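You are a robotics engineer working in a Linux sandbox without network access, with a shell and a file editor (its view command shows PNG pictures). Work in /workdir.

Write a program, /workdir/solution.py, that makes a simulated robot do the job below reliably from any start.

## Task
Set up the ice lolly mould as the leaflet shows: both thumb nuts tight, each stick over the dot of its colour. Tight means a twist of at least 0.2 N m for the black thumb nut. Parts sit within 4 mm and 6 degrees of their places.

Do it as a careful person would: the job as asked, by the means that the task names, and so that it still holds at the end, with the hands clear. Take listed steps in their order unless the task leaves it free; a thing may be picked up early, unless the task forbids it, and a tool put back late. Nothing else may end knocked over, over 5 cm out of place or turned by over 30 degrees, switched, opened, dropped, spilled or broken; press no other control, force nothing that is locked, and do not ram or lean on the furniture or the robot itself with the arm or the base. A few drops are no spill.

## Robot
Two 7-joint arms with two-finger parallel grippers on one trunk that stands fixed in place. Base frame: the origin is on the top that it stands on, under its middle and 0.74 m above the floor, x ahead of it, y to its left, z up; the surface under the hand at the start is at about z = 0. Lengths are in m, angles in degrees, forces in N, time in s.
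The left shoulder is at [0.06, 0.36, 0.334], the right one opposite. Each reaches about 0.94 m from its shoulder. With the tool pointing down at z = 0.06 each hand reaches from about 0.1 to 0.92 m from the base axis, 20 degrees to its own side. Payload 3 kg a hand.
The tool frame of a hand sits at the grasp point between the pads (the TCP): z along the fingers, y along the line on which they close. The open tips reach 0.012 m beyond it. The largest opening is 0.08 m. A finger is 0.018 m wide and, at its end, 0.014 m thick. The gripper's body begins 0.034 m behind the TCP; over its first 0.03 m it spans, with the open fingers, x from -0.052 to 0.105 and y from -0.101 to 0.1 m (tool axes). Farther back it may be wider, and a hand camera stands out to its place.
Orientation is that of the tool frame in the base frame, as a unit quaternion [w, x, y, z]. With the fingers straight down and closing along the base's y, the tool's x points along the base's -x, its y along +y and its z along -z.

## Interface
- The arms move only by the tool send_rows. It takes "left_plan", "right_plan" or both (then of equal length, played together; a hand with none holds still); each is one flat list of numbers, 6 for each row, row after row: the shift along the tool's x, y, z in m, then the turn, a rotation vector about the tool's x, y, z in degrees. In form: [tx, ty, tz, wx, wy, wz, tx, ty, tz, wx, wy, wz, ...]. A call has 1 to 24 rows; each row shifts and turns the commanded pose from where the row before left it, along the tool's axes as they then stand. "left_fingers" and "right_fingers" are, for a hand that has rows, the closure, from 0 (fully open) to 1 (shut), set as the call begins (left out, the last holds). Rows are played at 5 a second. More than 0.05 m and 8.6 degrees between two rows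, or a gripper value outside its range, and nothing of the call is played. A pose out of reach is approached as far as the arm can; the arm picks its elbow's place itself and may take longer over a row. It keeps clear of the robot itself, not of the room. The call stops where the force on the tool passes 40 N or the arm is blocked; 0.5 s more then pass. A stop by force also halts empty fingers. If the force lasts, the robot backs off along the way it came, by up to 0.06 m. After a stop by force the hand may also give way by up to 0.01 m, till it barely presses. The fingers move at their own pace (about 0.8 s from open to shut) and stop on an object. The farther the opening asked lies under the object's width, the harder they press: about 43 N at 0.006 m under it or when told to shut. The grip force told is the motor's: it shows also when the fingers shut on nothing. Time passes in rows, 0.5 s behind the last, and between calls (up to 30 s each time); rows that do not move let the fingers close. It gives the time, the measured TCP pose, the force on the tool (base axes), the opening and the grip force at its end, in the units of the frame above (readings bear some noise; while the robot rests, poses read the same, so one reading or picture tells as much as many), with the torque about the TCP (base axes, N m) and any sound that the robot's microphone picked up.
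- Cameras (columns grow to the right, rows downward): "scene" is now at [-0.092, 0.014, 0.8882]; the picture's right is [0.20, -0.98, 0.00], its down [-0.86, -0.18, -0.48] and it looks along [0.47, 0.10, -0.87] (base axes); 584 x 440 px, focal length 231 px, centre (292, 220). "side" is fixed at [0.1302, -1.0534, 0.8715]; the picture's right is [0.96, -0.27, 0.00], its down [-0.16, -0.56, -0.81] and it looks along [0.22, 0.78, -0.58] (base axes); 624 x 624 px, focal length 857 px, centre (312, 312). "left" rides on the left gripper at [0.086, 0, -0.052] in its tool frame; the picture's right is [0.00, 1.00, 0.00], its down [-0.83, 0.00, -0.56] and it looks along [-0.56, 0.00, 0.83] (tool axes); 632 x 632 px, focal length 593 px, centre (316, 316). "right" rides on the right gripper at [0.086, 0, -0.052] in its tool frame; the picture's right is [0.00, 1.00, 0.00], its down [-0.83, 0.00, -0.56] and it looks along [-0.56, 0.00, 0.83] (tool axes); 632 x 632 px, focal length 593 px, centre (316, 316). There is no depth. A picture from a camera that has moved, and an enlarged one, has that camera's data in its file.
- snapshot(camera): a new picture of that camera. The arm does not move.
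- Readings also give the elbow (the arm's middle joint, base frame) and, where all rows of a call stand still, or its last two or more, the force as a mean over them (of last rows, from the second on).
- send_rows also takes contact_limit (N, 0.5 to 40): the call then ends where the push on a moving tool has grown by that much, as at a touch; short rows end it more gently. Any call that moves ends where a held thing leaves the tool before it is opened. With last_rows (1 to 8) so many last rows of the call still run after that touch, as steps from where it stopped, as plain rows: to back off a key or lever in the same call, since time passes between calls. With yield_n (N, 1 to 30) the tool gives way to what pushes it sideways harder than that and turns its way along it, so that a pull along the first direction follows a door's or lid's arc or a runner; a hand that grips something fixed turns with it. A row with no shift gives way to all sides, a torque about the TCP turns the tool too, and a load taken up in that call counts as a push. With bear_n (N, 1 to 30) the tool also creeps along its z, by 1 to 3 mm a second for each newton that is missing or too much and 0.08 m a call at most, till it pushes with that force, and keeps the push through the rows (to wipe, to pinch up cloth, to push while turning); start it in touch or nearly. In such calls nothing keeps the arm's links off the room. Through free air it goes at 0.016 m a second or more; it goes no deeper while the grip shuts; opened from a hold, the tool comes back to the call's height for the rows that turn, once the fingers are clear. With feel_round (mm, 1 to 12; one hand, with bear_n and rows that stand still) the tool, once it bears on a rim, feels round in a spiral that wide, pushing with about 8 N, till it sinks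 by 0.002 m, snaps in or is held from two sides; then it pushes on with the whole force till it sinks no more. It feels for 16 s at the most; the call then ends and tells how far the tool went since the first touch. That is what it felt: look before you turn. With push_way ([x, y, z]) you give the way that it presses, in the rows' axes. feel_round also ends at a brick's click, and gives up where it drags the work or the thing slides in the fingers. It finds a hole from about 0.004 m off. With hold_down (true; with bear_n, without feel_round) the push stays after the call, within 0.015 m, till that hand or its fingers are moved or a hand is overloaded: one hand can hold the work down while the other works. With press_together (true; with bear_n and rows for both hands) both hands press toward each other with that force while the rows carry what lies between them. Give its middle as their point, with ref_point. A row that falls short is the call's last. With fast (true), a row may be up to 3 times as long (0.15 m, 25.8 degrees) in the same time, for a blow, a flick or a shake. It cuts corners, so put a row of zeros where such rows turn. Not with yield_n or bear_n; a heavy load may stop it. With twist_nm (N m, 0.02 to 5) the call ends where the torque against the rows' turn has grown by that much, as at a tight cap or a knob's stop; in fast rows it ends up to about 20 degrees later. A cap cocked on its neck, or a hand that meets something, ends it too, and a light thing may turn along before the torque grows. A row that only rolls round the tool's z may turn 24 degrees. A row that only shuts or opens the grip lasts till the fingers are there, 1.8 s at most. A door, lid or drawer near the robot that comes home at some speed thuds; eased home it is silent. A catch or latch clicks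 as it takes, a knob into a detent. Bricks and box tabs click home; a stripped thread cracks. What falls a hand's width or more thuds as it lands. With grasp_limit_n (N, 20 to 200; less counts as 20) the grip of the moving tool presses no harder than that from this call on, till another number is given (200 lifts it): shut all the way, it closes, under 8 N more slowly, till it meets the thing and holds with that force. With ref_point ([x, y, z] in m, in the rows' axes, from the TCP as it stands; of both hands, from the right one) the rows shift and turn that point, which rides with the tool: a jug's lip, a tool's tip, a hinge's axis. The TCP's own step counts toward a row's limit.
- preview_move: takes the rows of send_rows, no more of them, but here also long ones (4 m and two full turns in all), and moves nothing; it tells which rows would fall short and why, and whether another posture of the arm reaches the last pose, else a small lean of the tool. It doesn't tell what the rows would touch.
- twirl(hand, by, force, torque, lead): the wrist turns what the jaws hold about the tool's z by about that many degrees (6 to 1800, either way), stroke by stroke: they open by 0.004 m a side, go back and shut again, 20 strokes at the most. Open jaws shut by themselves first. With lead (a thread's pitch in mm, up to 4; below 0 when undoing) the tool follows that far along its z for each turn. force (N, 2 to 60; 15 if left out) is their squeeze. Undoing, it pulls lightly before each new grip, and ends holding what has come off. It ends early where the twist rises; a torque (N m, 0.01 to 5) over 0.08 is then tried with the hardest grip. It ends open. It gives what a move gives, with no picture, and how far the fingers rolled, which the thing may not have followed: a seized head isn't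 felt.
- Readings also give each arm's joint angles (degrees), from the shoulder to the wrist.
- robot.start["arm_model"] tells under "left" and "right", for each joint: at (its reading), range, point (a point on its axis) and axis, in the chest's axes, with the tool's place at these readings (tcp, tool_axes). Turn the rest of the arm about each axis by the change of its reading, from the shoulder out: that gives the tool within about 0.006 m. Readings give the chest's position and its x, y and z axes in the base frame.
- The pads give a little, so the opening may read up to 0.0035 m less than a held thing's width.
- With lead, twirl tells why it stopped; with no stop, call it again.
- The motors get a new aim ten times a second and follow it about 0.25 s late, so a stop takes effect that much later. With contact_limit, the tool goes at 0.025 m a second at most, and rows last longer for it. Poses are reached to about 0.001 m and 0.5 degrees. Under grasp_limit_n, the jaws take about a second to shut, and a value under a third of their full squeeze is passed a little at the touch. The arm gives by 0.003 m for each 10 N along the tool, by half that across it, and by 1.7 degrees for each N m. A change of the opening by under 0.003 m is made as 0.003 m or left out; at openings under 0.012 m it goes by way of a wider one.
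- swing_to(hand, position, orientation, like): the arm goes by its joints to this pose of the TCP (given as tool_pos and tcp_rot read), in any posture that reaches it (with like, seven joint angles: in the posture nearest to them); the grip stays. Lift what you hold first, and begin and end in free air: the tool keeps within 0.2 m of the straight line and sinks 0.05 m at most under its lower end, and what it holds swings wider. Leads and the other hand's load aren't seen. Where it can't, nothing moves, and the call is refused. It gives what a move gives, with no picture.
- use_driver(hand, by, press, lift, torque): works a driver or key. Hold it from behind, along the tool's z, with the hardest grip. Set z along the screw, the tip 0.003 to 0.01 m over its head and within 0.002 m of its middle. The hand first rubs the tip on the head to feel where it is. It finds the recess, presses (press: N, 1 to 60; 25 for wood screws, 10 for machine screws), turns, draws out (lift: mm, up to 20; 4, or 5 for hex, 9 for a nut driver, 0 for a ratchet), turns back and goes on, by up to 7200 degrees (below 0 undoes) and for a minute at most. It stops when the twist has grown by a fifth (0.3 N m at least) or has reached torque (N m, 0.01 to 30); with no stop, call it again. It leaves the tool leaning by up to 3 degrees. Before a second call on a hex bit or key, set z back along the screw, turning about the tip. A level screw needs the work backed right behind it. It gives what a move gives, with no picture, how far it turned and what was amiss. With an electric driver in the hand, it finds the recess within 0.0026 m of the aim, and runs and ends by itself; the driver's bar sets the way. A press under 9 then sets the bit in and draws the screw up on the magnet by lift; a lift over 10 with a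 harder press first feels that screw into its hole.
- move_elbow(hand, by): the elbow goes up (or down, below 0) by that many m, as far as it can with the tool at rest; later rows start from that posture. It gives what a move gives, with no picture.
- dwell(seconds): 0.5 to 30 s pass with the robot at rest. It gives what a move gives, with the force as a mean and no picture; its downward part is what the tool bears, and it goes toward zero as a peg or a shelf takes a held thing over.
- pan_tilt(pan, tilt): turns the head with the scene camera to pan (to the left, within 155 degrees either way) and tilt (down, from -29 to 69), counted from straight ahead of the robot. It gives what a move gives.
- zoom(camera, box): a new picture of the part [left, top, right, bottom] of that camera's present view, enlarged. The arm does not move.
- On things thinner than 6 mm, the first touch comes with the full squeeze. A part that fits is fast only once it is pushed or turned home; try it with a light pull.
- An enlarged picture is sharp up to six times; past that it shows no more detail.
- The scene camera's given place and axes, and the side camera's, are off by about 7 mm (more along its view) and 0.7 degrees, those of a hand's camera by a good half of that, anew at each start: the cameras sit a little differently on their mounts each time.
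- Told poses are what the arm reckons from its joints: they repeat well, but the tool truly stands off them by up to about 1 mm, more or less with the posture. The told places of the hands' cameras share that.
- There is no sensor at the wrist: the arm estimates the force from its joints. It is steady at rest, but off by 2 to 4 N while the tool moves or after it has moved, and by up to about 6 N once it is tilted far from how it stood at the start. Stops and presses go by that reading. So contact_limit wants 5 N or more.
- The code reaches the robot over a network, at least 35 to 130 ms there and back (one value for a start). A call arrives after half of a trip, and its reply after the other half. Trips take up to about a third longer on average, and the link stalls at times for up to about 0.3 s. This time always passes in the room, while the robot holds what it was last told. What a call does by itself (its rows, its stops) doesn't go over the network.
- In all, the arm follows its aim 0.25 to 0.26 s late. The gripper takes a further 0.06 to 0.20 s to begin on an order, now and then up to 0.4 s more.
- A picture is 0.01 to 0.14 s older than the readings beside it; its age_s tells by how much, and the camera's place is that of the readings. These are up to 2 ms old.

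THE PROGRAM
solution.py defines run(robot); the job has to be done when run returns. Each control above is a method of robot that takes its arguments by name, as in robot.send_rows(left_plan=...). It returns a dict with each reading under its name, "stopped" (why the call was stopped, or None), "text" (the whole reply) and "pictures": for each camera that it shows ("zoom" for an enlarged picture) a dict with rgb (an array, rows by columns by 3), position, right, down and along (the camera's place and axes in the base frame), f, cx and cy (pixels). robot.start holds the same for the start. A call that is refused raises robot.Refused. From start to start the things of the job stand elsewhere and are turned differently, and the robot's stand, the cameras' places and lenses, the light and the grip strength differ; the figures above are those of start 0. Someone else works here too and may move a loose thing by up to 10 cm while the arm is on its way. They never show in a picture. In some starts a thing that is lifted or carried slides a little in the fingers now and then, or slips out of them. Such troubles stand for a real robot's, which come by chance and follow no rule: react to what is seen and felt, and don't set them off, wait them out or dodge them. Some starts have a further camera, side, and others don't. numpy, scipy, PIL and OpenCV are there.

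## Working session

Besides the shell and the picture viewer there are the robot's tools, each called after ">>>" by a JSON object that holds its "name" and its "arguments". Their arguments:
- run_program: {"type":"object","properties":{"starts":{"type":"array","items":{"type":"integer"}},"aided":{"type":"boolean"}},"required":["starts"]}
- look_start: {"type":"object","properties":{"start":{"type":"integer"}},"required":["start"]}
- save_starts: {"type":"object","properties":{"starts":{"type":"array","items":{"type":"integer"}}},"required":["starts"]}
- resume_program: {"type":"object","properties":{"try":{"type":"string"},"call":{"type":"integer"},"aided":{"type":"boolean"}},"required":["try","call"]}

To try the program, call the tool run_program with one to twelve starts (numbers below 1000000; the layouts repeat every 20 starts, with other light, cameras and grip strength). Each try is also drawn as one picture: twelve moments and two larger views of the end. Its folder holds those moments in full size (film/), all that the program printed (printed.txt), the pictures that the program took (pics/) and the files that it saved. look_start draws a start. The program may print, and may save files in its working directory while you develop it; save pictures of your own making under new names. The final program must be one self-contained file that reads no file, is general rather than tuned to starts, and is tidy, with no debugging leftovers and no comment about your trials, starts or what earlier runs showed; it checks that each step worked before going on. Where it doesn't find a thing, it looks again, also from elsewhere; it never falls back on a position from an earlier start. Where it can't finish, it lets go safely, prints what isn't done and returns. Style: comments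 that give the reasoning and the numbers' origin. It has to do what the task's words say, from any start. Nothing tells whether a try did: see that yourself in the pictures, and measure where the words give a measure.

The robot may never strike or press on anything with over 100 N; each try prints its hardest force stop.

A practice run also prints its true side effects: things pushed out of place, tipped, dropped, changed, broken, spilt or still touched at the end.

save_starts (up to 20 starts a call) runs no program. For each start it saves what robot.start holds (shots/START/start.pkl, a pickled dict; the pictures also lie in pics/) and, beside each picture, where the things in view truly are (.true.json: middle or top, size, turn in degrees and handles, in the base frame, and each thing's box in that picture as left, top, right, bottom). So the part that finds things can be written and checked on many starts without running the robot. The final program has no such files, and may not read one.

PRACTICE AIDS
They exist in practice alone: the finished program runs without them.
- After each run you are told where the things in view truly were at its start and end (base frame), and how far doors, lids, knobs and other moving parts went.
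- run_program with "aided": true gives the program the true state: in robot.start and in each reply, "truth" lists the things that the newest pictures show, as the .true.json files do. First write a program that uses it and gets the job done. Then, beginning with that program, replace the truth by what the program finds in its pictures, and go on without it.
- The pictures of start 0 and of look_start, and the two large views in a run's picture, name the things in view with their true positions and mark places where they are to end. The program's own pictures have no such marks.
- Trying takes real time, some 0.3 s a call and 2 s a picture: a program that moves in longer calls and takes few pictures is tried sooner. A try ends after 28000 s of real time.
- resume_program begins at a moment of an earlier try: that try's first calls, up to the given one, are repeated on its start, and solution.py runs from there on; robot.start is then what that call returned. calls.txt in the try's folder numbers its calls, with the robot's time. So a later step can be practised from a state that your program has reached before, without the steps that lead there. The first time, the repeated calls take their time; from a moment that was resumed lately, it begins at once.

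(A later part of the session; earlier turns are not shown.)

>>> {"name": "run_program", "arguments": {"starts": [252,253,254,255,256,257,258,259,260,261,262,263]}}

```text
start 252: the program ran to its end; ended at 1443 s after 824 calls; force stops 0; side effects: none; picture: runs/040_start252/film.png
truly, at the start (base frame, m): lolly mould frame middle [0.347, 0.206, 0.056], turned -90.0 degrees; lolly mould cup middle [0.181, 0.43, 0.041], turned 171.0 degrees; lolly stick middle [0.284, -0.088, 0.055], turned -98.0 degrees; lolly mould cup middle [0.285, 0.53, 0.045], turned -90.0 degrees; lolly stick middle [0.371, -0.039, 0.055], turned -98.0 degrees; lolly mould cup middle [0.225, 0.198, 0.041], turned -171.0 degrees; lolly stick middle [0.275, -0.147, 0.055], turned -98.0 degrees; lolly mould cup middle [0.15, 0.696, 0.041], turned -93.0 degrees; lolly stick middle [0.363, -0.099, 0.055], turned -98.0 degrees; lolly mould cup middle [0.35, 0.734, 0.041], turned -82.0 degrees; lolly stick middle [0.354, -0.158, 0.055], turned -98.0 degrees; lolly mould cup middle [0.457, 0.085, 0.041], turned 139.0 degrees; lolly stick middle [0.292, -0.028, 0.055], turned -98.0 degrees; stick guide bar middle [0.247, -0.206, 0.034], turned -8.0 degrees; black thumb nut middle [0.186, -0.026, 0.028], turned -98.0 degrees; black thumb nut middle [0.175, -0.105, 0.028], turned -98.0 degrees
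truly, at the end (base frame, m): lolly mould frame middle [0.347, 0.206, 0.056], turned -90.0 degrees; lolly mould cup middle [0.347, 0.261, 0.05], turned 90.0 degrees; lolly stick middle [0.347, 0.295, 0.09], turned -90.0 degrees; lolly mould cup middle [0.347, 0.188, 0.05], turned 90.0 degrees; lolly stick middle [0.347, 0.26, 0.09], turned -90.0 degrees; lolly mould cup middle [0.347, 0.296, 0.05], turned -90.0 degrees; lolly stick middle [0.347, 0.151, 0.09], turned -90.0 degrees; lolly mould cup middle [0.347, 0.116, 0.05], turned 90.0 degrees; lolly stick middle [0.347, 0.188, 0.09], turned 90.0 degrees; lolly mould cup middle [0.347, 0.152, 0.05], turned 90.0 degrees; lolly stick middle [0.346, 0.223, 0.09], turned -90.0 degrees; lolly mould cup middle [0.347, 0.224, 0.05], turned 90.0 degrees; lolly stick middle [0.347, 0.116, 0.09], turned 89.0 degrees; stick guide bar middle [0.347, 0.206, 0.095], turned 90.0 degrees; black thumb nut middle [0.347, 0.332, 0.107], turned -71.0 degrees; black thumb nut middle [0.347, 0.08, 0.107], turned -141.0 degrees
Trouble: the thumb nut is not where it was.
The mould is set up, and both nuts are tight.

start 253: the program ran to its end; ended at 1897 s after 1040 calls; force stops 1, the hardest at 40 N; side effects: none; picture: runs/040_start253/film.png
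truly, at the start (base frame, m): lolly mould frame middle [0.352, -0.016, 0.056], turned -169.0 degrees; lolly mould cup middle [0.302, 0.404, 0.045], turned -89.0 degrees; lolly stick middle [0.371, -0.28, 0.055], turned -100.0 degrees; lolly mould cup middle [0.159, 0.115, 0.041], turned -3.0 degrees; lolly stick middle [0.46, -0.234, 0.055], turned -100.0 degrees; lolly mould cup middle [0.191, 0.284, 0.041], turned -105.0 degrees; lolly stick middle [0.361, -0.339, 0.055], turned -100.0 degrees; lolly mould cup middle [0.342, 0.529, 0.041], turned -97.0 degrees; lolly stick middle [0.45, -0.293, 0.055], turned -100.0 degrees; lolly mould cup middle [0.583, 0.4, 0.041], turned 111.0 degrees; lolly stick middle [0.44, -0.352, 0.055], turned -100.0 degrees; lolly mould cup middle [0.223, 0.129, 0.041], turned 43.0 degrees; lolly stick middle [0.381, -0.221, 0.055], turned -100.0 degrees; stick guide bar middle [0.331, -0.398, 0.034], turned -10.0 degrees; black thumb nut middle [0.275, -0.216, 0.028], turned -100.0 degrees; black thumb nut middle [0.262, -0.295, 0.028], turned -100.0 degrees
truly, at the end (base frame, m): lolly mould frame middle [0.352, -0.015, 0.056], turned -170.0 degrees; lolly mould cup middle [0.405, -0.005, 0.05], turned 10.0 degrees; lolly stick middle [0.44, 0.001, 0.09], turned 9.0 degrees; lolly mould cup middle [0.299, -0.025, 0.05], turned 10.0 degrees; lolly stick middle [0.404, -0.005, 0.09], turned 10.0 degrees; lolly mould cup middle [0.264, -0.031, 0.05], turned -170.0 degrees; lolly stick middle [0.297, -0.024, 0.09], turned -170.0 degrees; lolly mould cup middle [0.369, -0.012, 0.05], turned -170.0 degrees; lolly stick middle [0.334, -0.018, 0.09], turned 10.0 degrees; lolly mould cup middle [0.44, 0.001, 0.05], turned 10.0 degrees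; lolly stick middle [0.369, -0.012, 0.09], turned 10.0 degrees; lolly mould cup middle [0.334, -0.018, 0.05], turned 10.0 degrees; lolly stick middle [0.262, -0.03, 0.09], turned 10.0 degrees; stick guide bar middle [0.351, -0.015, 0.095], turned -170.0 degrees; black thumb nut middle [0.228, -0.037, 0.107], turned 165.0 degrees; black thumb nut middle [0.476, 0.007, 0.107], turned 163.0 degrees
Trouble: the cup slipped out of the fingers.
Trouble: the pink stick slipped out of the fingers.
Trouble: the fingers did not close squarely on the pink stick.
Trouble: the yellow stick slipped out of the fingers.
The mould is set up, and both nuts are tight.

start 254: the program ran to its end; ended at 1284 s after 768 calls; force stops 0; side effects: none; picture: runs/040_start254/film.png
truly, at the start (base frame, m): lolly mould frame middle [0.342, -0.119, 0.056], turned 175.0 degrees; lolly mould cup middle [0.28, 0.047, 0.041], turned -125.0 degrees; lolly stick middle [0.358, -0.375, 0.055], turned -111.0 degrees; lolly mould cup middle [0.381, 0.389, 0.041], turned 27.0 degrees; lolly stick middle [0.454, -0.348, 0.055], turned -111.0 degrees; lolly mould cup middle [0.205, -0.016, 0.041], turned 93.0 degrees; lolly stick middle [0.336, -0.431, 0.055], turned -111.0 degrees; lolly mould cup middle [0.405, 0.31, 0.045], turned -90.0 degrees; lolly stick middle [0.433, -0.404, 0.055], turned -111.0 degrees; lolly mould cup middle [0.236, 0.398, 0.041], turned 69.0 degrees; lolly stick middle [0.411, -0.46, 0.055], turned -111.0 degrees; lolly mould cup middle [0.442, 0.036, 0.041], turned 127.0 degrees; lolly stick middle [0.38, -0.319, 0.055], turned -111.0 degrees; stick guide bar middle [0.295, -0.483, 0.034], turned -21.0 degrees; black thumb nut middle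 [0.277, -0.293, 0.028], turned -111.0 degrees; black thumb nut middle [0.248, -0.368, 0.028], turned -111.0 degrees
truly, at the end (base frame, m): lolly mould frame middle [0.341, -0.117, 0.056], turned 175.0 degrees; lolly mould cup middle [0.395, -0.123, 0.05], turned 175.0 degrees; lolly stick middle [0.322, -0.116, 0.09], turned 175.0 degrees; lolly mould cup middle [0.251, -0.109, 0.05], turned -5.0 degrees; lolly stick middle [0.394, -0.123, 0.09], turned 176.0 degrees; lolly mould cup middle [0.323, -0.115, 0.05], turned 175.0 degrees; lolly stick middle [0.286, -0.112, 0.09], turned -4.0 degrees; lolly mould cup middle [0.359, -0.119, 0.05], turned 175.0 degrees; lolly stick middle [0.43, -0.127, 0.09], turned -5.0 degrees; lolly mould cup middle [0.287, -0.112, 0.05], turned -5.0 degrees; lolly stick middle [0.358, -0.12, 0.09], turned -4.0 degrees; lolly mould cup middle [0.431, -0.126, 0.05], turned -5.0 degrees; lolly stick middle [0.251, -0.109, 0.09], turned 175.0 degrees; stick guide bar middle [0.34, -0.117, 0.095], turned -5.0 degrees; black thumb nut middle [0.215, -0.105, 0.107], turned 50.0 degrees; black thumb nut middle [0.466, -0.129, 0.107], turned -39.0 degrees
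The mould is set up, and both nuts are tight.

start 255: the program ran to its end; ended at 1202 s after 687 calls; force stops 0; side effects: none; picture: runs/040_start255/film.png
truly, at the start (base frame, m): lolly mould frame middle [0.325, -0.175, 0.056], turned -90.0 degrees; lolly mould cup middle [0.33, 0.312, 0.041], turned -59.0 degrees; lolly stick middle [0.352, -0.498, 0.055], turned -109.0 degrees; lolly mould cup middle [0.285, 0.13, 0.045], turned -90.0 degrees; lolly stick middle [0.447, -0.467, 0.055], turned -109.0 degrees; lolly mould cup middle [0.445, -0.175, 0.041], turned 59.0 degrees; lolly stick middle [0.332, -0.555, 0.055], turned -109.0 degrees; lolly mould cup middle [0.405, 0.21, 0.045], turned -90.0 degrees; lolly stick middle [0.427, -0.524, 0.055], turned -109.0 degrees; lolly mould cup middle [0.13, -0.077, 0.041], turned 9.0 degrees; lolly stick middle [0.408, -0.581, 0.055], turned -109.0 degrees; lolly mould cup middle [0.159, -0.218, 0.041], turned -81.0 degrees; lolly stick middle [0.371, -0.442, 0.055], turned -109.0 degrees; stick guide bar middle [0.293, -0.608, 0.034], turned -19.0 degrees; black thumb nut middle [0.267, -0.42, 0.028], turned -109.0 degrees; black thumb nut middle [0.242, -0.496, 0.028], turned -109.0 degrees
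truly, at the end (base frame, m): lolly mould frame middle [0.324, -0.175, 0.056], turned -90.0 degrees; lolly mould cup middle [0.324, -0.12, 0.05], turned -90.0 degrees; lolly stick middle [0.324, -0.193, 0.09], turned -90.0 degrees; lolly mould cup middle [0.324, -0.084, 0.05], turned -90.0 degrees; lolly stick middle [0.324, -0.12, 0.09], turned 90.0 degrees; lolly mould cup middle [0.324, -0.265, 0.05], turned -90.0 degrees; lolly stick middle [0.323, -0.156, 0.09], turned -90.0 degrees; lolly mould cup middle [0.324, -0.229, 0.05], turned -90.0 degrees; lolly stick middle [0.323, -0.084, 0.09], turned -90.0 degrees; lolly mould cup middle [0.323, -0.157, 0.05], turned -90.0 degrees; lolly stick middle [0.323, -0.228, 0.09], turned -90.0 degrees; lolly mould cup middle [0.324, -0.193, 0.05], turned -90.0 degrees; lolly stick middle [0.324, -0.264, 0.09], turned -90.0 degrees; stick guide bar middle [0.324, -0.174, 0.095], turned 90.0 degrees; black thumb nut middle [0.324, -0.301, 0.107], turned -101.0 degrees; black thumb nut middle [0.323, -0.049, 0.107], turned -33.0 degrees
The mould is set up, and both nuts are tight.

start 256: the program ran to its end; ended at 1551 s after 878 calls; force stops 0; side effects: none; picture: runs/040_start256/film.png
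truly, at the start (base frame, m): lolly mould frame middle [0.365, -0.234, 0.056], turned -87.0 degrees; lolly mould cup middle [0.328, 0.297, 0.041], turned 128.0 degrees; lolly stick middle [0.286, -0.542, 0.055], turned -100.0 degrees; lolly mould cup middle [0.108, -0.102, 0.041], turned -159.0 degrees; lolly stick middle [0.376, -0.497, 0.055], turned -100.0 degrees; lolly mould cup middle [0.236, -0.124, 0.041], turned -8.0 degrees; lolly stick middle [0.275, -0.601, 0.055], turned -100.0 degrees; lolly mould cup middle [0.355, 0.16, 0.045], turned -90.0 degrees; lolly stick middle [0.365, -0.556, 0.055], turned -100.0 degrees; lolly mould cup middle [0.207, -0.193, 0.041], turned -82.0 degrees; lolly stick middle [0.354, -0.615, 0.055], turned -100.0 degrees; lolly mould cup middle [0.173, -0.116, 0.041], turned -10.0 degrees; lolly stick middle [0.297, -0.483, 0.055], turned -100.0 degrees; stick guide bar middle [0.245, -0.659, 0.034], turned -10.0 degrees; black thumb nut middle [0.191, -0.477, 0.028], turned -100.0 degrees; black thumb nut middle [0.177, -0.555, 0.028], turned -100.0 degrees
truly, at the end (base frame, m): lolly mould frame middle [0.364, -0.232, 0.056], turned -87.0 degrees; lolly mould cup middle [0.359, -0.142, 0.05], turned 93.0 degrees; lolly stick middle [0.364, -0.25, 0.09], turned -87.0 degrees; lolly mould cup middle [0.369, -0.322, 0.05], turned -87.0 degrees; lolly stick middle [0.362, -0.179, 0.09], turned 93.0 degrees; lolly mould cup middle [0.363, -0.215, 0.05], turned 93.0 degrees; lolly stick middle [0.367, -0.286, 0.09], turned -87.0 degrees; lolly mould cup middle [0.365, -0.25, 0.05], turned -87.0 degrees; lolly stick middle [0.36, -0.142, 0.09], turned 93.0 degrees; lolly mould cup middle [0.367, -0.286, 0.05], turned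 93.0 degrees; lolly stick middle [0.364, -0.214, 0.09], turned 93.0 degrees; lolly mould cup middle [0.361, -0.179, 0.05], turned 93.0 degrees; lolly stick middle [0.369, -0.322, 0.09], turned 93.0 degrees; stick guide bar middle [0.364, -0.232, 0.095], turned 93.0 degrees; black thumb nut middle [0.357, -0.106, 0.107], turned -139.0 degrees; black thumb nut middle [0.371, -0.358, 0.107], turned -87.0 degrees
Trouble: the thumb nut is not where it was.
The mould is set up, and both nuts are tight.

start 257: the program ran to its end; ended at 1792 s after 868 calls; force stops 0; side effects: none; picture: runs/040_start257/film.png
truly, at the start (base frame, m): lolly mould frame middle [0.31, 0.219, 0.056], turned 0.0 degrees; lolly mould cup middle [0.171, 0.469, 0.021], turned -179.0 degrees; lolly stick middle [0.287, -0.036, 0.055], turned -67.0 degrees; lolly mould cup middle [0.267, 0.718, 0.041], turned 66.0 degrees; lolly stick middle [0.337, 0.05, 0.055], turned -67.0 degrees; lolly mould cup middle [0.3, 0.485, 0.045], turned -90.0 degrees; lolly stick middle [0.31, -0.091, 0.055], turned -67.0 degrees; lolly mould cup middle [0.42, 0.645, 0.045], turned -90.0 degrees; lolly stick middle [0.36, -0.005, 0.055], turned -67.0 degrees; lolly mould cup middle [0.42, 0.565, 0.045], turned -90.0 degrees; lolly stick middle [0.384, -0.061, 0.055], turned -67.0 degrees; lolly mould cup middle [0.42, 0.485, 0.045], turned -90.0 degrees; lolly stick middle [0.263, 0.019, 0.055], turned -67.0 degrees; stick guide bar middle [0.316, -0.157, 0.034], turned 23.0 degrees; black thumb nut middle [0.172, -0.033, 0.028], turned -67.0 degrees; black thumb nut middle [0.202, -0.107, 0.028], turned -67.0 degrees
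truly, at the end (base frame, m): lolly mould frame middle [0.308, 0.217, 0.056], turned 1.0 degrees; lolly mould cup middle [0.219, 0.215, 0.05], turned 1.0 degrees; lolly stick middle [0.217, 0.215, 0.09], turned -179.0 degrees; lolly mould cup middle [0.29, 0.217, 0.05], turned 2.0 degrees; lolly stick middle [0.254, 0.215, 0.09], turned 1.0 degrees; lolly mould cup middle [0.254, 0.216, 0.05], turned -179.0 degrees; lolly stick middle [0.362, 0.219, 0.09], turned 1.0 degrees; lolly mould cup middle [0.398, 0.219, 0.05], turned -178.0 degrees; lolly stick middle [0.326, 0.218, 0.09], turned 1.0 degrees; lolly mould cup middle [0.326, 0.218, 0.05], turned -179.0 degrees; lolly stick middle [0.29, 0.216, 0.09], turned 1.0 degrees; lolly mould cup middle [0.362, 0.218, 0.05], turned -178.0 degrees; lolly stick middle [0.397, 0.22, 0.09], turned -179.0 degrees; stick guide bar middle [0.307, 0.217, 0.095], turned -179.0 degrees; black thumb nut middle [0.182, 0.214, 0.107], turned -75.0 degrees; black thumb nut middle [0.434, 0.22, 0.107], turned -4.0 degrees
Trouble: the left arm fell short: the pose is out of its reach.
The mould is set up, and both nuts are tight.

start 258: the program ran to its end; ended at 1781 s after 901 calls; force stops 0; side effects: none; picture: runs/040_start258/film.png
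truly, at the start (base frame, m): lolly mould frame middle [0.16, -0.134, 0.056], turned 3.0 degrees; lolly mould cup middle [0.411, -0.007, 0.041], turned -44.0 degrees; lolly stick middle [0.355, -0.364, 0.055], turned -89.0 degrees; lolly mould cup middle [0.204, 0.024, 0.041], turned 3.0 degrees; lolly stick middle [0.434, -0.302, 0.055], turned -89.0 degrees; lolly mould cup middle [0.113, 0.238, 0.041], turned 6.0 degrees; lolly stick middle [0.356, -0.424, 0.055], turned -89.0 degrees; lolly mould cup middle [0.426, 0.407, 0.041], turned -178.0 degrees; lolly stick middle [0.435, -0.362, 0.055], turned -89.0 degrees; lolly mould cup middle [0.328, -0.029, 0.041], turned -77.0 degrees; lolly stick middle [0.436, -0.422, 0.055], turned -89.0 degrees; lolly mould cup middle [0.43, -0.146, 0.041], turned 112.0 degrees; lolly stick middle [0.354, -0.304, 0.055], turned -89.0 degrees; stick guide bar middle [0.337, -0.487, 0.034], turned 1.0 degrees; black thumb nut middle [0.249, -0.319, 0.028], turned -89.0 degrees; black thumb nut middle [0.25, -0.399, 0.028], turned -89.0 degrees
truly, at the end (base frame, m): lolly mould frame middle [0.16, -0.133, 0.056], turned 3.0 degrees; lolly mould cup middle [0.141, -0.134, 0.05], turned 4.0 degrees; lolly stick middle [0.178, -0.132, 0.09], turned -176.0 degrees; lolly mould cup middle [0.178, -0.132, 0.05], turned -177.0 degrees; lolly stick middle [0.106, -0.136, 0.09], turned -177.0 degrees; lolly mould cup middle [0.07, -0.139, 0.05], turned -176.0 degrees; lolly stick middle [0.213, -0.13, 0.09], turned 3.0 degrees; lolly mould cup middle [0.213, -0.13, 0.05], turned 3.0 degrees; lolly stick middle [0.07, -0.138, 0.09], turned -177.0 degrees; lolly mould cup middle [0.106, -0.136, 0.05], turned 4.0 degrees; lolly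 stick middle [0.142, -0.133, 0.09], turned 2.0 degrees; lolly mould cup middle [0.249, -0.128, 0.05], turned 3.0 degrees; lolly stick middle [0.249, -0.127, 0.09], turned -177.0 degrees; stick guide bar middle [0.16, -0.133, 0.095], turned -177.0 degrees; black thumb nut middle [0.034, -0.141, 0.107], turned -81.0 degrees; black thumb nut middle [0.286, -0.126, 0.107], turned 166.0 degrees
Trouble: the right arm fell short: the pose is out of its reach.
Trouble: the yellow stick is not where it was.
The mould is set up, and both nuts are tight.

start 259: the program ran to its end; ended at 1352 s after 752 calls; force stops 0; side effects: none; picture: runs/040_start259/film.png
truly, at the start (base frame, m): lolly mould frame middle [0.272, 0.221, 0.056], turned -143.0 degrees; lolly mould cup middle [0.494, 0.693, 0.041], turned -138.0 degrees; lolly stick middle [0.307, -0.073, 0.055], turned -66.0 degrees; lolly mould cup middle [0.235, 0.716, 0.041], turned 173.0 degrees; lolly stick middle [0.355, 0.015, 0.055], turned -66.0 degrees; lolly mould cup middle [0.172, 0.465, 0.041], turned -126.0 degrees; lolly stick middle [0.331, -0.128, 0.055], turned -66.0 degrees; lolly mould cup middle [0.412, 0.705, 0.041], turned 6.0 degrees; lolly stick middle [0.379, -0.04, 0.055], turned -66.0 degrees; lolly mould cup middle [0.405, 0.53, 0.045], turned -90.0 degrees; lolly stick middle [0.404, -0.094, 0.055], turned -66.0 degrees; lolly mould cup middle [0.472, 0.289, 0.041], turned 92.0 degrees; lolly stick middle [0.282, -0.018, 0.055], turned -66.0 degrees; stick guide bar middle [0.339, -0.193, 0.034], turned 24.0 degrees; black thumb nut middle [0.192, -0.073, 0.028], turned -66.0 degrees; black thumb nut middle [0.225, -0.146, 0.028], turned -66.0 degrees
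truly, at the end (base frame, m): lolly mould frame middle [0.272, 0.222, 0.056], turned -143.0 degrees; lolly mould cup middle [0.343, 0.276, 0.05], turned -143.0 degrees; lolly stick middle [0.257, 0.21, 0.09], turned 37.0 degrees; lolly mould cup middle [0.257, 0.211, 0.05], turned 37.0 degrees; lolly stick middle [0.199, 0.167, 0.09], turned 37.0 degrees; lolly mould cup middle [0.229, 0.189, 0.05], turned -143.0 degrees; lolly stick middle [0.286, 0.232, 0.09], turned 37.0 degrees; lolly mould cup middle [0.315, 0.254, 0.05], turned 37.0 degrees; lolly stick middle [0.343, 0.276, 0.09], turned 37.0 degrees; lolly mould cup middle [0.285, 0.232, 0.05], turned -143.0 degrees; lolly stick middle [0.228, 0.188, 0.09], turned 37.0 degrees; lolly mould cup middle [0.2, 0.167, 0.05], turned -143.0 degrees; lolly stick middle [0.314, 0.253, 0.09], turned 37.0 degrees; stick guide bar middle [0.271, 0.222, 0.095], turned -143.0 degrees; black thumb nut middle [0.171, 0.145, 0.107], turned 166.0 degrees; black thumb nut middle [0.372, 0.298, 0.107], turned 3.0 degrees
The mould is set up, and both nuts are tight.

start 260: the program ran to its end; ended at 1276 s after 722 calls; force stops 0; side effects: none; picture: runs/040_start260/film.png
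truly, at the start (base frame, m): lolly mould frame middle [0.291, 0.13, 0.056], turned -90.0 degrees; lolly mould cup middle [0.406, 0.235, 0.041], turned -138.0 degrees; lolly stick middle [0.317, -0.189, 0.055], turned -76.0 degrees; lolly mould cup middle [0.184, 0.13, 0.041], turned -27.0 degrees; lolly stick middle [0.38, -0.112, 0.055], turned -76.0 degrees; lolly mould cup middle [0.47, 0.14, 0.041], turned -50.0 degrees; lolly stick middle [0.331, -0.248, 0.055], turned -76.0 degrees; lolly mould cup middle [0.232, 0.587, 0.041], turned -52.0 degrees; lolly stick middle [0.394, -0.17, 0.055], turned -76.0 degrees; lolly mould cup middle [0.149, 0.223, 0.041], turned 168.0 degrees; lolly stick middle [0.409, -0.228, 0.055], turned -76.0 degrees; lolly mould cup middle [0.531, 0.546, 0.041], turned 179.0 degrees; lolly stick middle [0.302, -0.131, 0.055], turned -76.0 degrees; stick guide bar middle [0.327, -0.313, 0.034], turned 14.0 degrees; black thumb nut middle [0.203, -0.169, 0.028], turned -76.0 degrees; black thumb nut middle [0.223, -0.247, 0.028], turned -76.0 degrees
truly, at the end (base frame, m): lolly mould frame middle [0.291, 0.13, 0.056], turned -90.0 degrees; lolly mould cup middle [0.29, 0.148, 0.05], turned -90.0 degrees; lolly stick middle [0.291, 0.112, 0.09], turned -90.0 degrees; lolly mould cup middle [0.29, 0.113, 0.05], turned -90.0 degrees; lolly stick middle [0.292, 0.184, 0.09], turned 90.0 degrees; lolly mould cup middle [0.291, 0.184, 0.05], turned -90.0 degrees; lolly stick middle [0.291, 0.076, 0.09], turned 90.0 degrees; lolly mould cup middle [0.291, 0.076, 0.05], turned 90.0 degrees; lolly stick middle [0.291, 0.22, 0.09], turned -90.0 degrees; lolly mould cup middle [0.29, 0.221, 0.05], turned 90.0 degrees; lolly stick middle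 [0.291, 0.148, 0.09], turned 90.0 degrees; lolly mould cup middle [0.291, 0.04, 0.05], turned 90.0 degrees; lolly stick middle [0.291, 0.041, 0.09], turned 90.0 degrees; stick guide bar middle [0.291, 0.13, 0.095], turned 90.0 degrees; black thumb nut middle [0.291, 0.004, 0.107], turned 82.0 degrees; black thumb nut middle [0.291, 0.256, 0.107], turned -105.0 degrees
The mould is set up, and both nuts are tight.

start 261: the program ran to its end; ended at 1256 s after 717 calls; force stops 0; side effects: none; picture: runs/040_start261/film.png
truly, at the start (base frame, m): lolly mould frame middle [0.281, -0.211, 0.056], turned -88.0 degrees; lolly mould cup middle [0.122, -0.101, 0.041], turned 158.0 degrees; lolly stick middle [0.34, -0.493, 0.055], turned -78.0 degrees; lolly mould cup middle [0.127, 0.231, 0.041], turned -61.0 degrees; lolly stick middle [0.407, -0.419, 0.055], turned -78.0 degrees; lolly mould cup middle [0.407, -0.252, 0.041], turned 86.0 degrees; lolly stick middle [0.352, -0.552, 0.055], turned -78.0 degrees; lolly mould cup middle [0.524, 0.299, 0.041], turned 100.0 degrees; lolly stick middle [0.419, -0.477, 0.055], turned -78.0 degrees; lolly mould cup middle [0.141, 0.056, 0.041], turned -129.0 degrees; lolly stick middle [0.431, -0.536, 0.055], turned -78.0 degrees; lolly mould cup middle [0.312, 0.335, 0.041], turned 28.0 degrees; lolly stick middle [0.328, -0.435, 0.055], turned -78.0 degrees; stick guide bar middle [0.345, -0.618, 0.034], turned 12.0 degrees; black thumb nut middle [0.228, -0.468, 0.028], turned -78.0 degrees; black thumb nut middle [0.244, -0.547, 0.028], turned -78.0 degrees
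truly, at the end (base frame, m): lolly mould frame middle [0.279, -0.209, 0.056], turned -87.0 degrees; lolly mould cup middle [0.281, -0.263, 0.05], turned -87.0 degrees; lolly stick middle [0.279, -0.227, 0.09], turned -87.0 degrees; lolly mould cup middle [0.276, -0.155, 0.05], turned 93.0 degrees; lolly stick middle [0.276, -0.155, 0.09], turned -88.0 degrees; lolly mould cup middle [0.28, -0.226, 0.05], turned 93.0 degrees; lolly stick middle [0.278, -0.191, 0.09], turned -89.0 degrees; lolly mould cup middle [0.278, -0.191, 0.05], turned 92.0 degrees; lolly stick middle [0.274, -0.119, 0.09], turned -88.0 degrees; lolly mould cup middle [0.283, -0.299, 0.05], turned -87.0 degrees; lolly stick middle [0.281, -0.263, 0.09], turned -88.0 degrees; lolly mould cup middle [0.275, -0.119, 0.05], turned -87.0 degrees; lolly stick middle [0.282, -0.299, 0.09], turned -87.0 degrees; stick guide bar middle [0.278, -0.209, 0.095], turned 93.0 degrees; black thumb nut middle [0.273, -0.083, 0.107], turned -91.0 degrees; black thumb nut middle [0.285, -0.334, 0.107], turned 10.0 degrees
The mould is set up, and both nuts are tight.

start 262: the program ran to its end; ended at 1302 s after 775 calls; force stops 0; side effects: none; picture: runs/040_start262/film.png
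truly, at the start (base frame, m): lolly mould frame middle [0.315, 0.151, 0.056], turned 5.0 degrees; lolly mould cup middle [0.475, 0.329, 0.041], turned 24.0 degrees; lolly stick middle [0.325, -0.098, 0.055], turned -105.0 degrees; lolly mould cup middle [0.285, 0.53, 0.045], turned -90.0 degrees; lolly stick middle [0.418, -0.06, 0.055], turned -105.0 degrees; lolly mould cup middle [0.286, 0.317, 0.041], turned -90.0 degrees; lolly stick middle [0.31, -0.156, 0.055], turned -105.0 degrees; lolly mould cup middle [0.339, 0.727, 0.041], turned -13.0 degrees; lolly stick middle [0.402, -0.118, 0.055], turned -105.0 degrees; lolly mould cup middle [0.485, 0.726, 0.041], turned 163.0 degrees; lolly stick middle [0.387, -0.176, 0.055], turned -105.0 degrees; lolly mould cup middle [0.513, 0.503, 0.041], turned 158.0 degrees; lolly stick middle [0.341, -0.04, 0.055], turned -105.0 degrees; stick guide bar middle [0.274, -0.211, 0.034], turned -15.0 degrees; black thumb nut middle [0.236, -0.025, 0.028], turned -105.0 degrees; black thumb nut middle [0.215, -0.102, 0.028], turned -105.0 degrees
truly, at the end (base frame, m): lolly mould frame middle [0.314, 0.15, 0.056], turned 5.0 degrees; lolly mould cup middle [0.367, 0.155, 0.05], turned -174.0 degrees; lolly stick middle [0.332, 0.151, 0.09], turned 5.0 degrees; lolly mould cup middle [0.26, 0.145, 0.05], turned -175.0 degrees; lolly stick middle [0.403, 0.159, 0.09], turned -175.0 degrees; lolly mould cup middle [0.224, 0.141, 0.05], turned -175.0 degrees; lolly stick middle [0.368, 0.155, 0.09], turned -175.0 degrees; lolly mould cup middle [0.403, 0.158, 0.05], turned -175.0 degrees; lolly stick middle [0.224, 0.142, 0.09], turned 5.0 degrees; lolly mould cup middle [0.332, 0.151, 0.05], turned -175.0 degrees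; lolly stick middle [0.296, 0.148, 0.09], turned 6.0 degrees; lolly mould cup middle [0.296, 0.148, 0.05], turned -175.0 degrees; lolly stick middle [0.26, 0.145, 0.09], turned 6.0 degrees; stick guide bar middle [0.314, 0.15, 0.095], turned -175.0 degrees; black thumb nut middle [0.188, 0.138, 0.107], turned -65.0 degrees; black thumb nut middle [0.439, 0.162, 0.107], turned 133.0 degrees
Trouble: the cup slipped out of the fingers.
The mould is set up, and both nuts are tight.

start 263: the program ran to its end; ended at 1695 s after 901 calls; force stops 0; side effects: none; picture: runs/040_start263/film.png
truly, at the start (base frame, m): lolly mould frame middle [0.22, 0.016, 0.056], turned 16.0 degrees; lolly mould cup middle [0.33, 0.531, 0.041], turned 74.0 degrees; lolly stick middle [0.335, -0.237, 0.055], turned -84.0 degrees; lolly mould cup middle [0.285, 0.33, 0.045], turned -90.0 degrees; lolly stick middle [0.408, -0.169, 0.055], turned -84.0 degrees; lolly mould cup middle [0.438, -0.046, 0.041], turned -154.0 degrees; lolly stick middle [0.341, -0.296, 0.055], turned -84.0 degrees; lolly mould cup middle [0.224, 0.158, 0.041], turned -101.0 degrees; lolly stick middle [0.415, -0.228, 0.055], turned -84.0 degrees; lolly mould cup middle [0.405, 0.33, 0.045], turned -90.0 degrees; lolly stick middle [0.421, -0.288, 0.055], turned -84.0 degrees; lolly mould cup middle [0.458, 0.023, 0.041], turned -110.0 degrees; lolly stick middle [0.329, -0.177, 0.055], turned -84.0 degrees; stick guide bar middle [0.328, -0.361, 0.034], turned 6.0 degrees; black thumb nut middle [0.226, -0.201, 0.028], turned -84.0 degrees; black thumb nut middle [0.234, -0.28, 0.028], turned -84.0 degrees
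truly, at the end (base frame, m): lolly mould frame middle [0.22, 0.015, 0.056], turned 17.0 degrees; lolly mould cup middle [0.135, -0.011, 0.05], turned 17.0 degrees; lolly stick middle [0.238, 0.021, 0.09], turned 17.0 degrees; lolly mould cup middle [0.168, 0.0, 0.05], turned 17.0 degrees; lolly stick middle [0.307, 0.042, 0.09], turned -162.0 degrees; lolly mould cup middle [0.306, 0.042, 0.05], turned -163.0 degrees; lolly stick middle [0.203, 0.011, 0.09], turned -163.0 degrees; lolly mould cup middle [0.237, 0.021, 0.05], turned 17.0 degrees; lolly stick middle [0.134, -0.011, 0.09], turned 17.0 degrees; lolly mould cup middle [0.272, 0.031, 0.05], turned -164.0 degrees; lolly stick middle [0.272, 0.032, 0.09], turned -163.0 degrees; lolly mould cup middle [0.204, 0.01, 0.05], turned 17.0 degrees; lolly stick middle [0.168, 0.0, 0.09], turned 17.0 degrees; stick guide bar middle [0.22, 0.016, 0.095], turned -163.0 degrees; black thumb nut middle [0.099, -0.021, 0.107], turned -150.0 degrees; black thumb nut middle [0.341, 0.052, 0.107], turned -79.0 degrees
Trouble: the cup slipped out of the fingers.
Trouble: the green stick slipped out of the fingers.
The mould is set up, and both nuts are tight.
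```

```bash
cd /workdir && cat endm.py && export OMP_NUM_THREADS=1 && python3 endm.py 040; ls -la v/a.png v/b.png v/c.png
```

```text
"""endm.py NNN: the last close picture of each try, cropped round the mould -> v/a.png (first six), v/b.png"""
import sys,glob,json,cv2,numpy as np,os
runs=sorted(glob.glob(f'runs/{sys.argv[1]}_start*'))
tiles=[]
for r in runs:
    fs=sorted(glob.glob(r+'/pics/*.png'),key=lambda f:int(os.path.basename(f).split('_')[0]))
    fs=[f for f in fs if 'scene' not in f][-2:]
    row=[]
    for f in fs:
        im=cv2.imread(f)[::-1,::-1][190:470].copy()
        cv2.putText(im,r.split('_')[-1]+' '+os.path.basename(f)[:-4],(2,14),0,.5,(0,0,255)); row.append(im)
    tiles.append(np.hstack(row))
for k,n in enumerate('abc'):
    if tiles[4*k:4*k+4]: cv2.imwrite(f'v/{n}.png',np.vstack(tiles[4*k:4*k+4]))
-rw-r--r-- 1 agent agent 1964607 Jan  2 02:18 v/a.png
-rw-r--r-- 1 agent agent 1830694 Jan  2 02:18 v/b.png
-rw-r--r-- 1 agent agent 1933949 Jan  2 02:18 v/c.png
```

View /workdir/v/a.png

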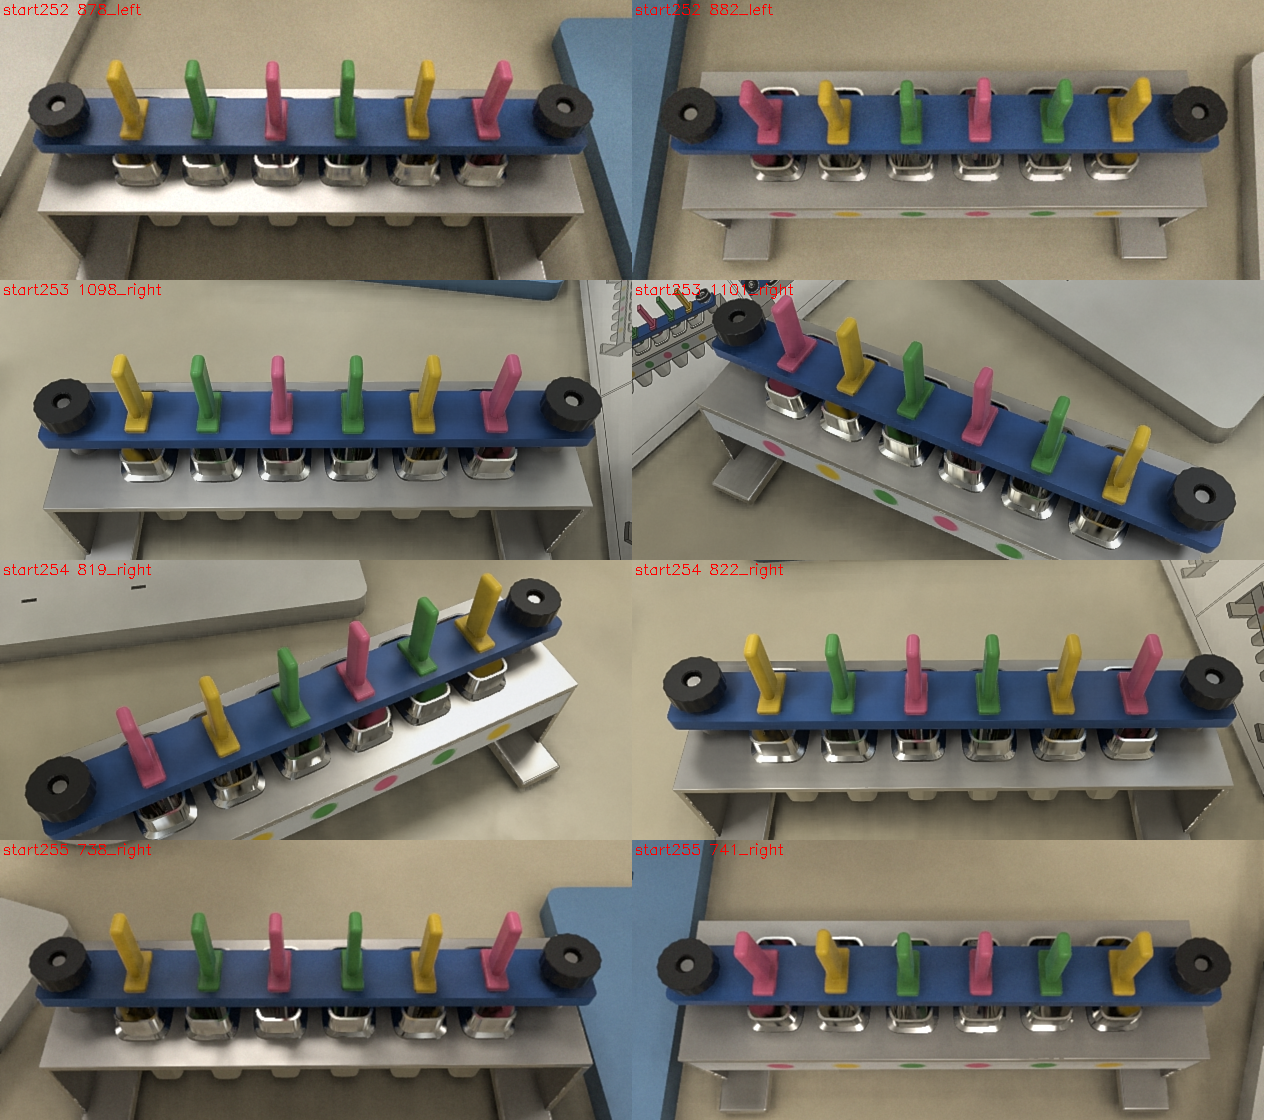

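View /workdir/v/b.png

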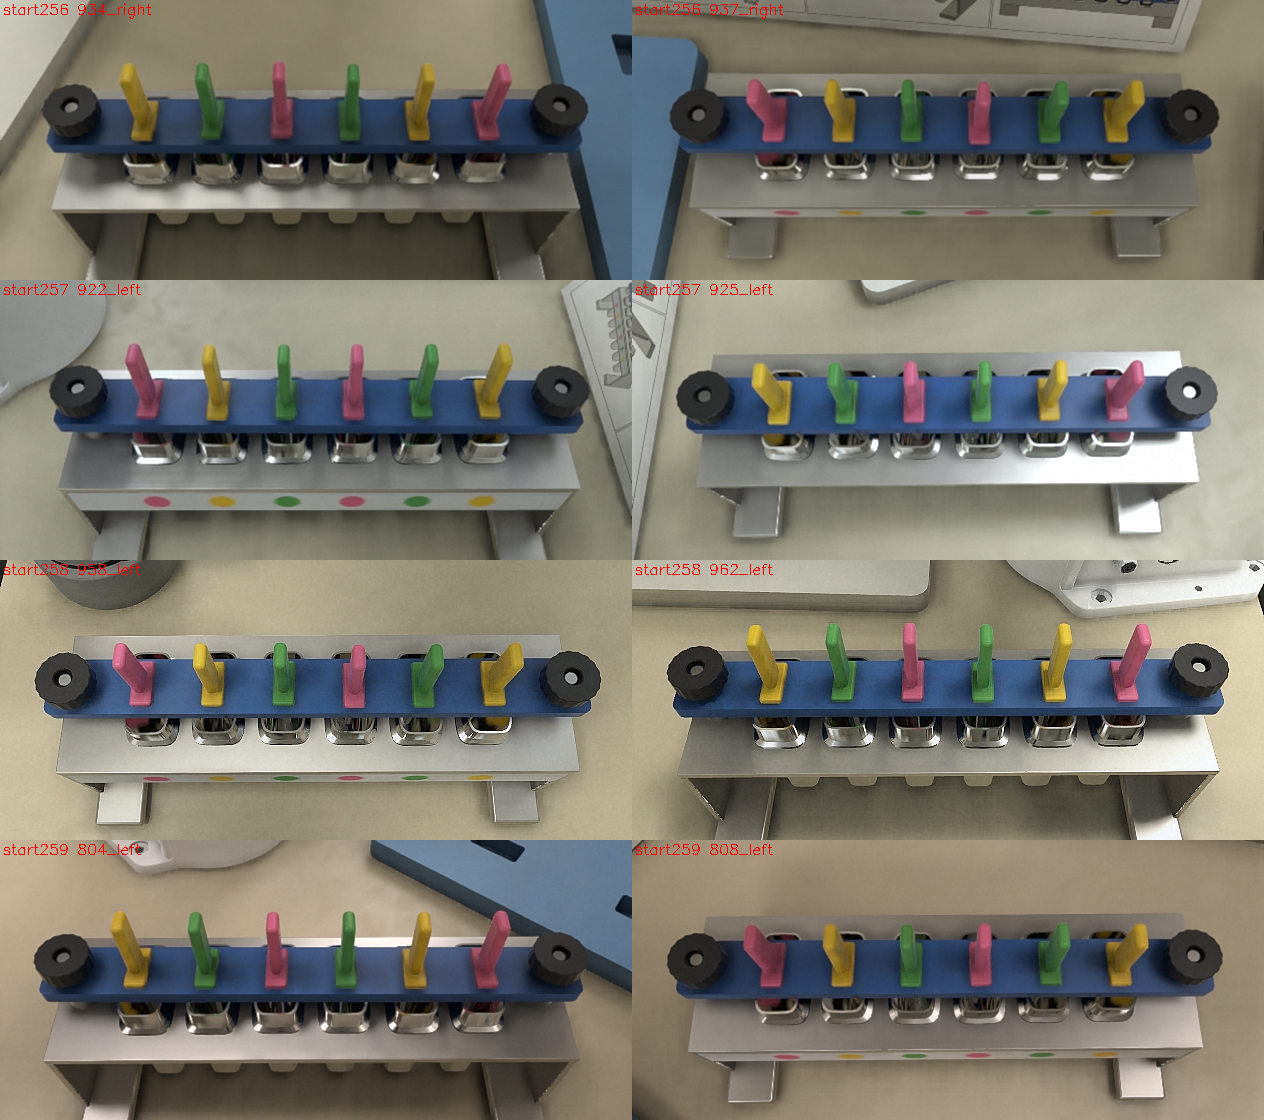

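View /workdir/v/c.png

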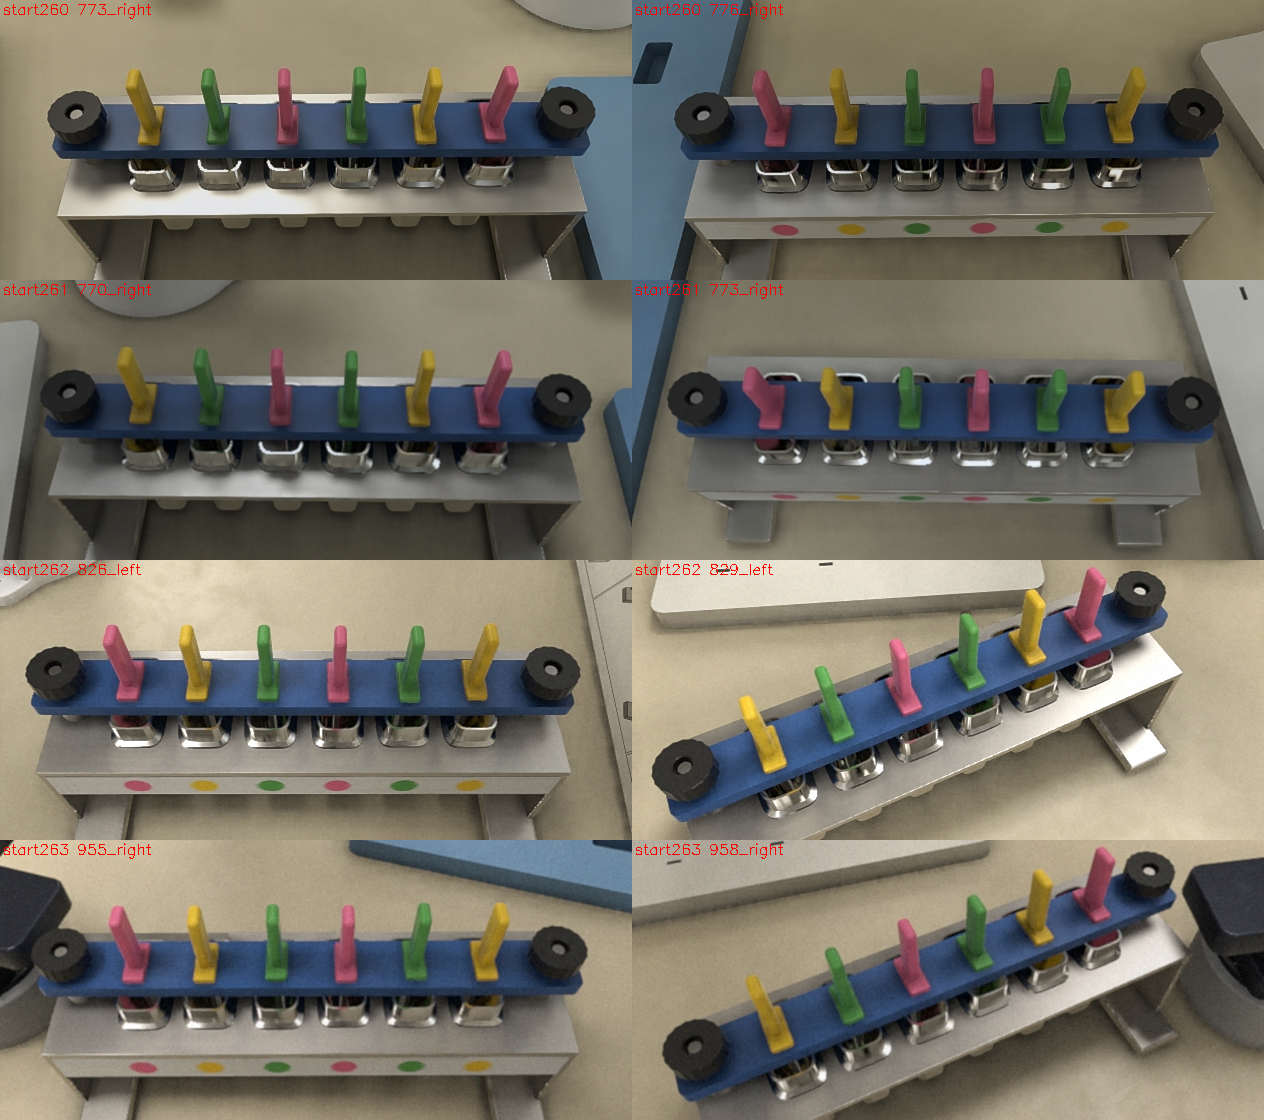

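```bash
cd /workdir && cmp solution.py final_039.py && echo "identical to the tested file" && python3 -m py_compile solution.py && grep -nE "^(import|from) " solution.py; echo ---files/debug; grep -nE "open\(|imread|imwrite|np\.(load|save)|pickle|json|truth|DEV|TODO|FIXME|XXX|debug|sleep" solution.py; echo ---trial words; grep -niE "trial|practice|earlier run|run [0-9]|start [0-9]|starts\b|\btries\b|seen in|measured in|observed" solution.py; echo ---prints; grep -n "print(" solution.py; echo; sed -n 1,110p solution.py; (python3 -m pyflakes solution.py 2>&1 | head)
```

```text
identical to the tested file
9:import contextlib
10:import copy
11:import functools
12:import itertools
13:import operator
15:import cv2
16:import numpy as np
17:from numpy.linalg import inv, norm
18:from scipy.optimize import linear_sum_assignment
19:from scipy.spatial.distance import cdist
20:from scipy.spatial.transform import Rotation
---files/debug
---trial words
5:error of the arm and of the cameras' mounts; a part is therefore measured in the
142:# All sizes are those of the product, measured in calibrated close pictures.
2212:        starts = ways(ends)
2213:        if not starts:
2215:        way = min(starts, key=lambda way: way.cost + ends[way.arm, way.grip].cost)
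---prints
2512:                print(f"Trouble: {trouble}.")
2545:    print("Not done: " + "; ".join(left) + "." if left else "The mould is set up, and both nuts are tight.")

"""Set up the ice lolly mould: cups, guide bar, thumb nuts, then the sticks.

There is no depth picture, so every thing is located by fitting the edges of its
known shape to the pictures.  The fits are under a millimetre wide, less than the
error of the arm and of the cameras' mounts; a part is therefore measured in the
hand, in the same picture as the place where it goes, before it is lowered.
Lengths are in m, angles in degrees, poses are 4 x 4 matrices in the base frame.
"""
import contextlib
import copy
import functools
import itertools
import operator

import cv2
import numpy as np
from numpy.linalg import inv, norm
from scipy.optimize import linear_sum_assignment
from scipy.spatial.distance import cdist
from scipy.spatial.transform import Rotation

FIRST = operator.itemgetter(0)      # options are tuples that begin with their score or cost


# ---------------------------------------------------------------- geometry

def turn(axis, degrees):
    """Rotation matrices about axis 0, 1 or 2, one for each angle given."""
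    a = np.radians(np.asarray(degrees, float))
    i, j = (axis + 1) % 3, (axis + 2) % 3
    R = np.zeros(a.shape + (3, 3))
    R[..., axis, axis] = 1
    R[..., i, i] = R[..., j, j] = np.cos(a)
    R[..., j, i], R[..., i, j] = np.sin(a), -np.sin(a)
    return R


def rigid(R, p):
    T = np.eye(4)
    T[:3, :3], T[:3, 3] = R, p
    return T


def pose(x=0.0, y=0.0, z=0.0, yaw=0.0, pitch=0.0, roll=0.0):
    return rigid(turn(2, yaw) @ turn(1, pitch) @ turn(0, roll), (x, y, z))


def nudge(six):
    """The pose for a shift and a rotation vector."""
    return rigid(Rotation.from_rotvec(six[3:], degrees=True).as_matrix(), six[:3])


def rotvec(T):
    return Rotation.from_matrix(T[:3, :3]).as_rotvec(degrees=True)


def raised(T, dz):
    return pose(z=dz) @ T


def above(tool, height):
    """The tool raised in the plane of its pads, so that what lies between them stays so."""
    return pose(*height * unit((0, 0, 1) - tool[2, 1] * tool[:3, 1])) @ tool


def blend(A, B, t):
    """The pose at a share t of the straight way between two poses."""
    return pose(*t * (B - A)[:3, 3]) @ A @ nudge(np.r_[0, 0, 0, t * rotvec(inv(A) @ B)])


def apply(T, points):
    return np.asarray(points) @ T[:3, :3].T + T[:3, 3]


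def apart(A, B):
    """Distance and angle between two poses."""
    return norm(A[:3, 3] - B[:3, 3]), norm(rotvec(inv(A) @ B))


def near(A, B, distance, angle):
    d, a = apart(A, B)
    return d <= distance and a <= angle


def tilt(T):
    return np.degrees(np.arccos(np.clip(T[2, 2], -1, 1)))


def heading(T):
    return np.degrees(np.arctan2(T[1, 0], T[0, 0]))


def level(T, z):
    """The same pose set upright at a height."""
    return pose(T[0, 3], T[1, 3], z, heading(T))


def grid(*axes):
    return np.stack(np.meshgrid(*axes, indexing="ij"), -1).reshape(-1, len(axes))


def unit(v):
    return v / (norm(v, axis=-1, keepdims=True) + 1e-12)


def ring(hx, hy, corner, z, x=0.0, y=0.0):
    """A level rectangle with round corners, anticlockwise; hx and hy are half sizes."""
    points = []
    for quarter, (sx, sy) in enumerate([(1, 1), (-1, 1), (-1, -1), (1, -1)]):
        for a in np.radians(90 * quarter + np.linspace(0, 90, 6)):
python3.13: No module named pyflakes
```

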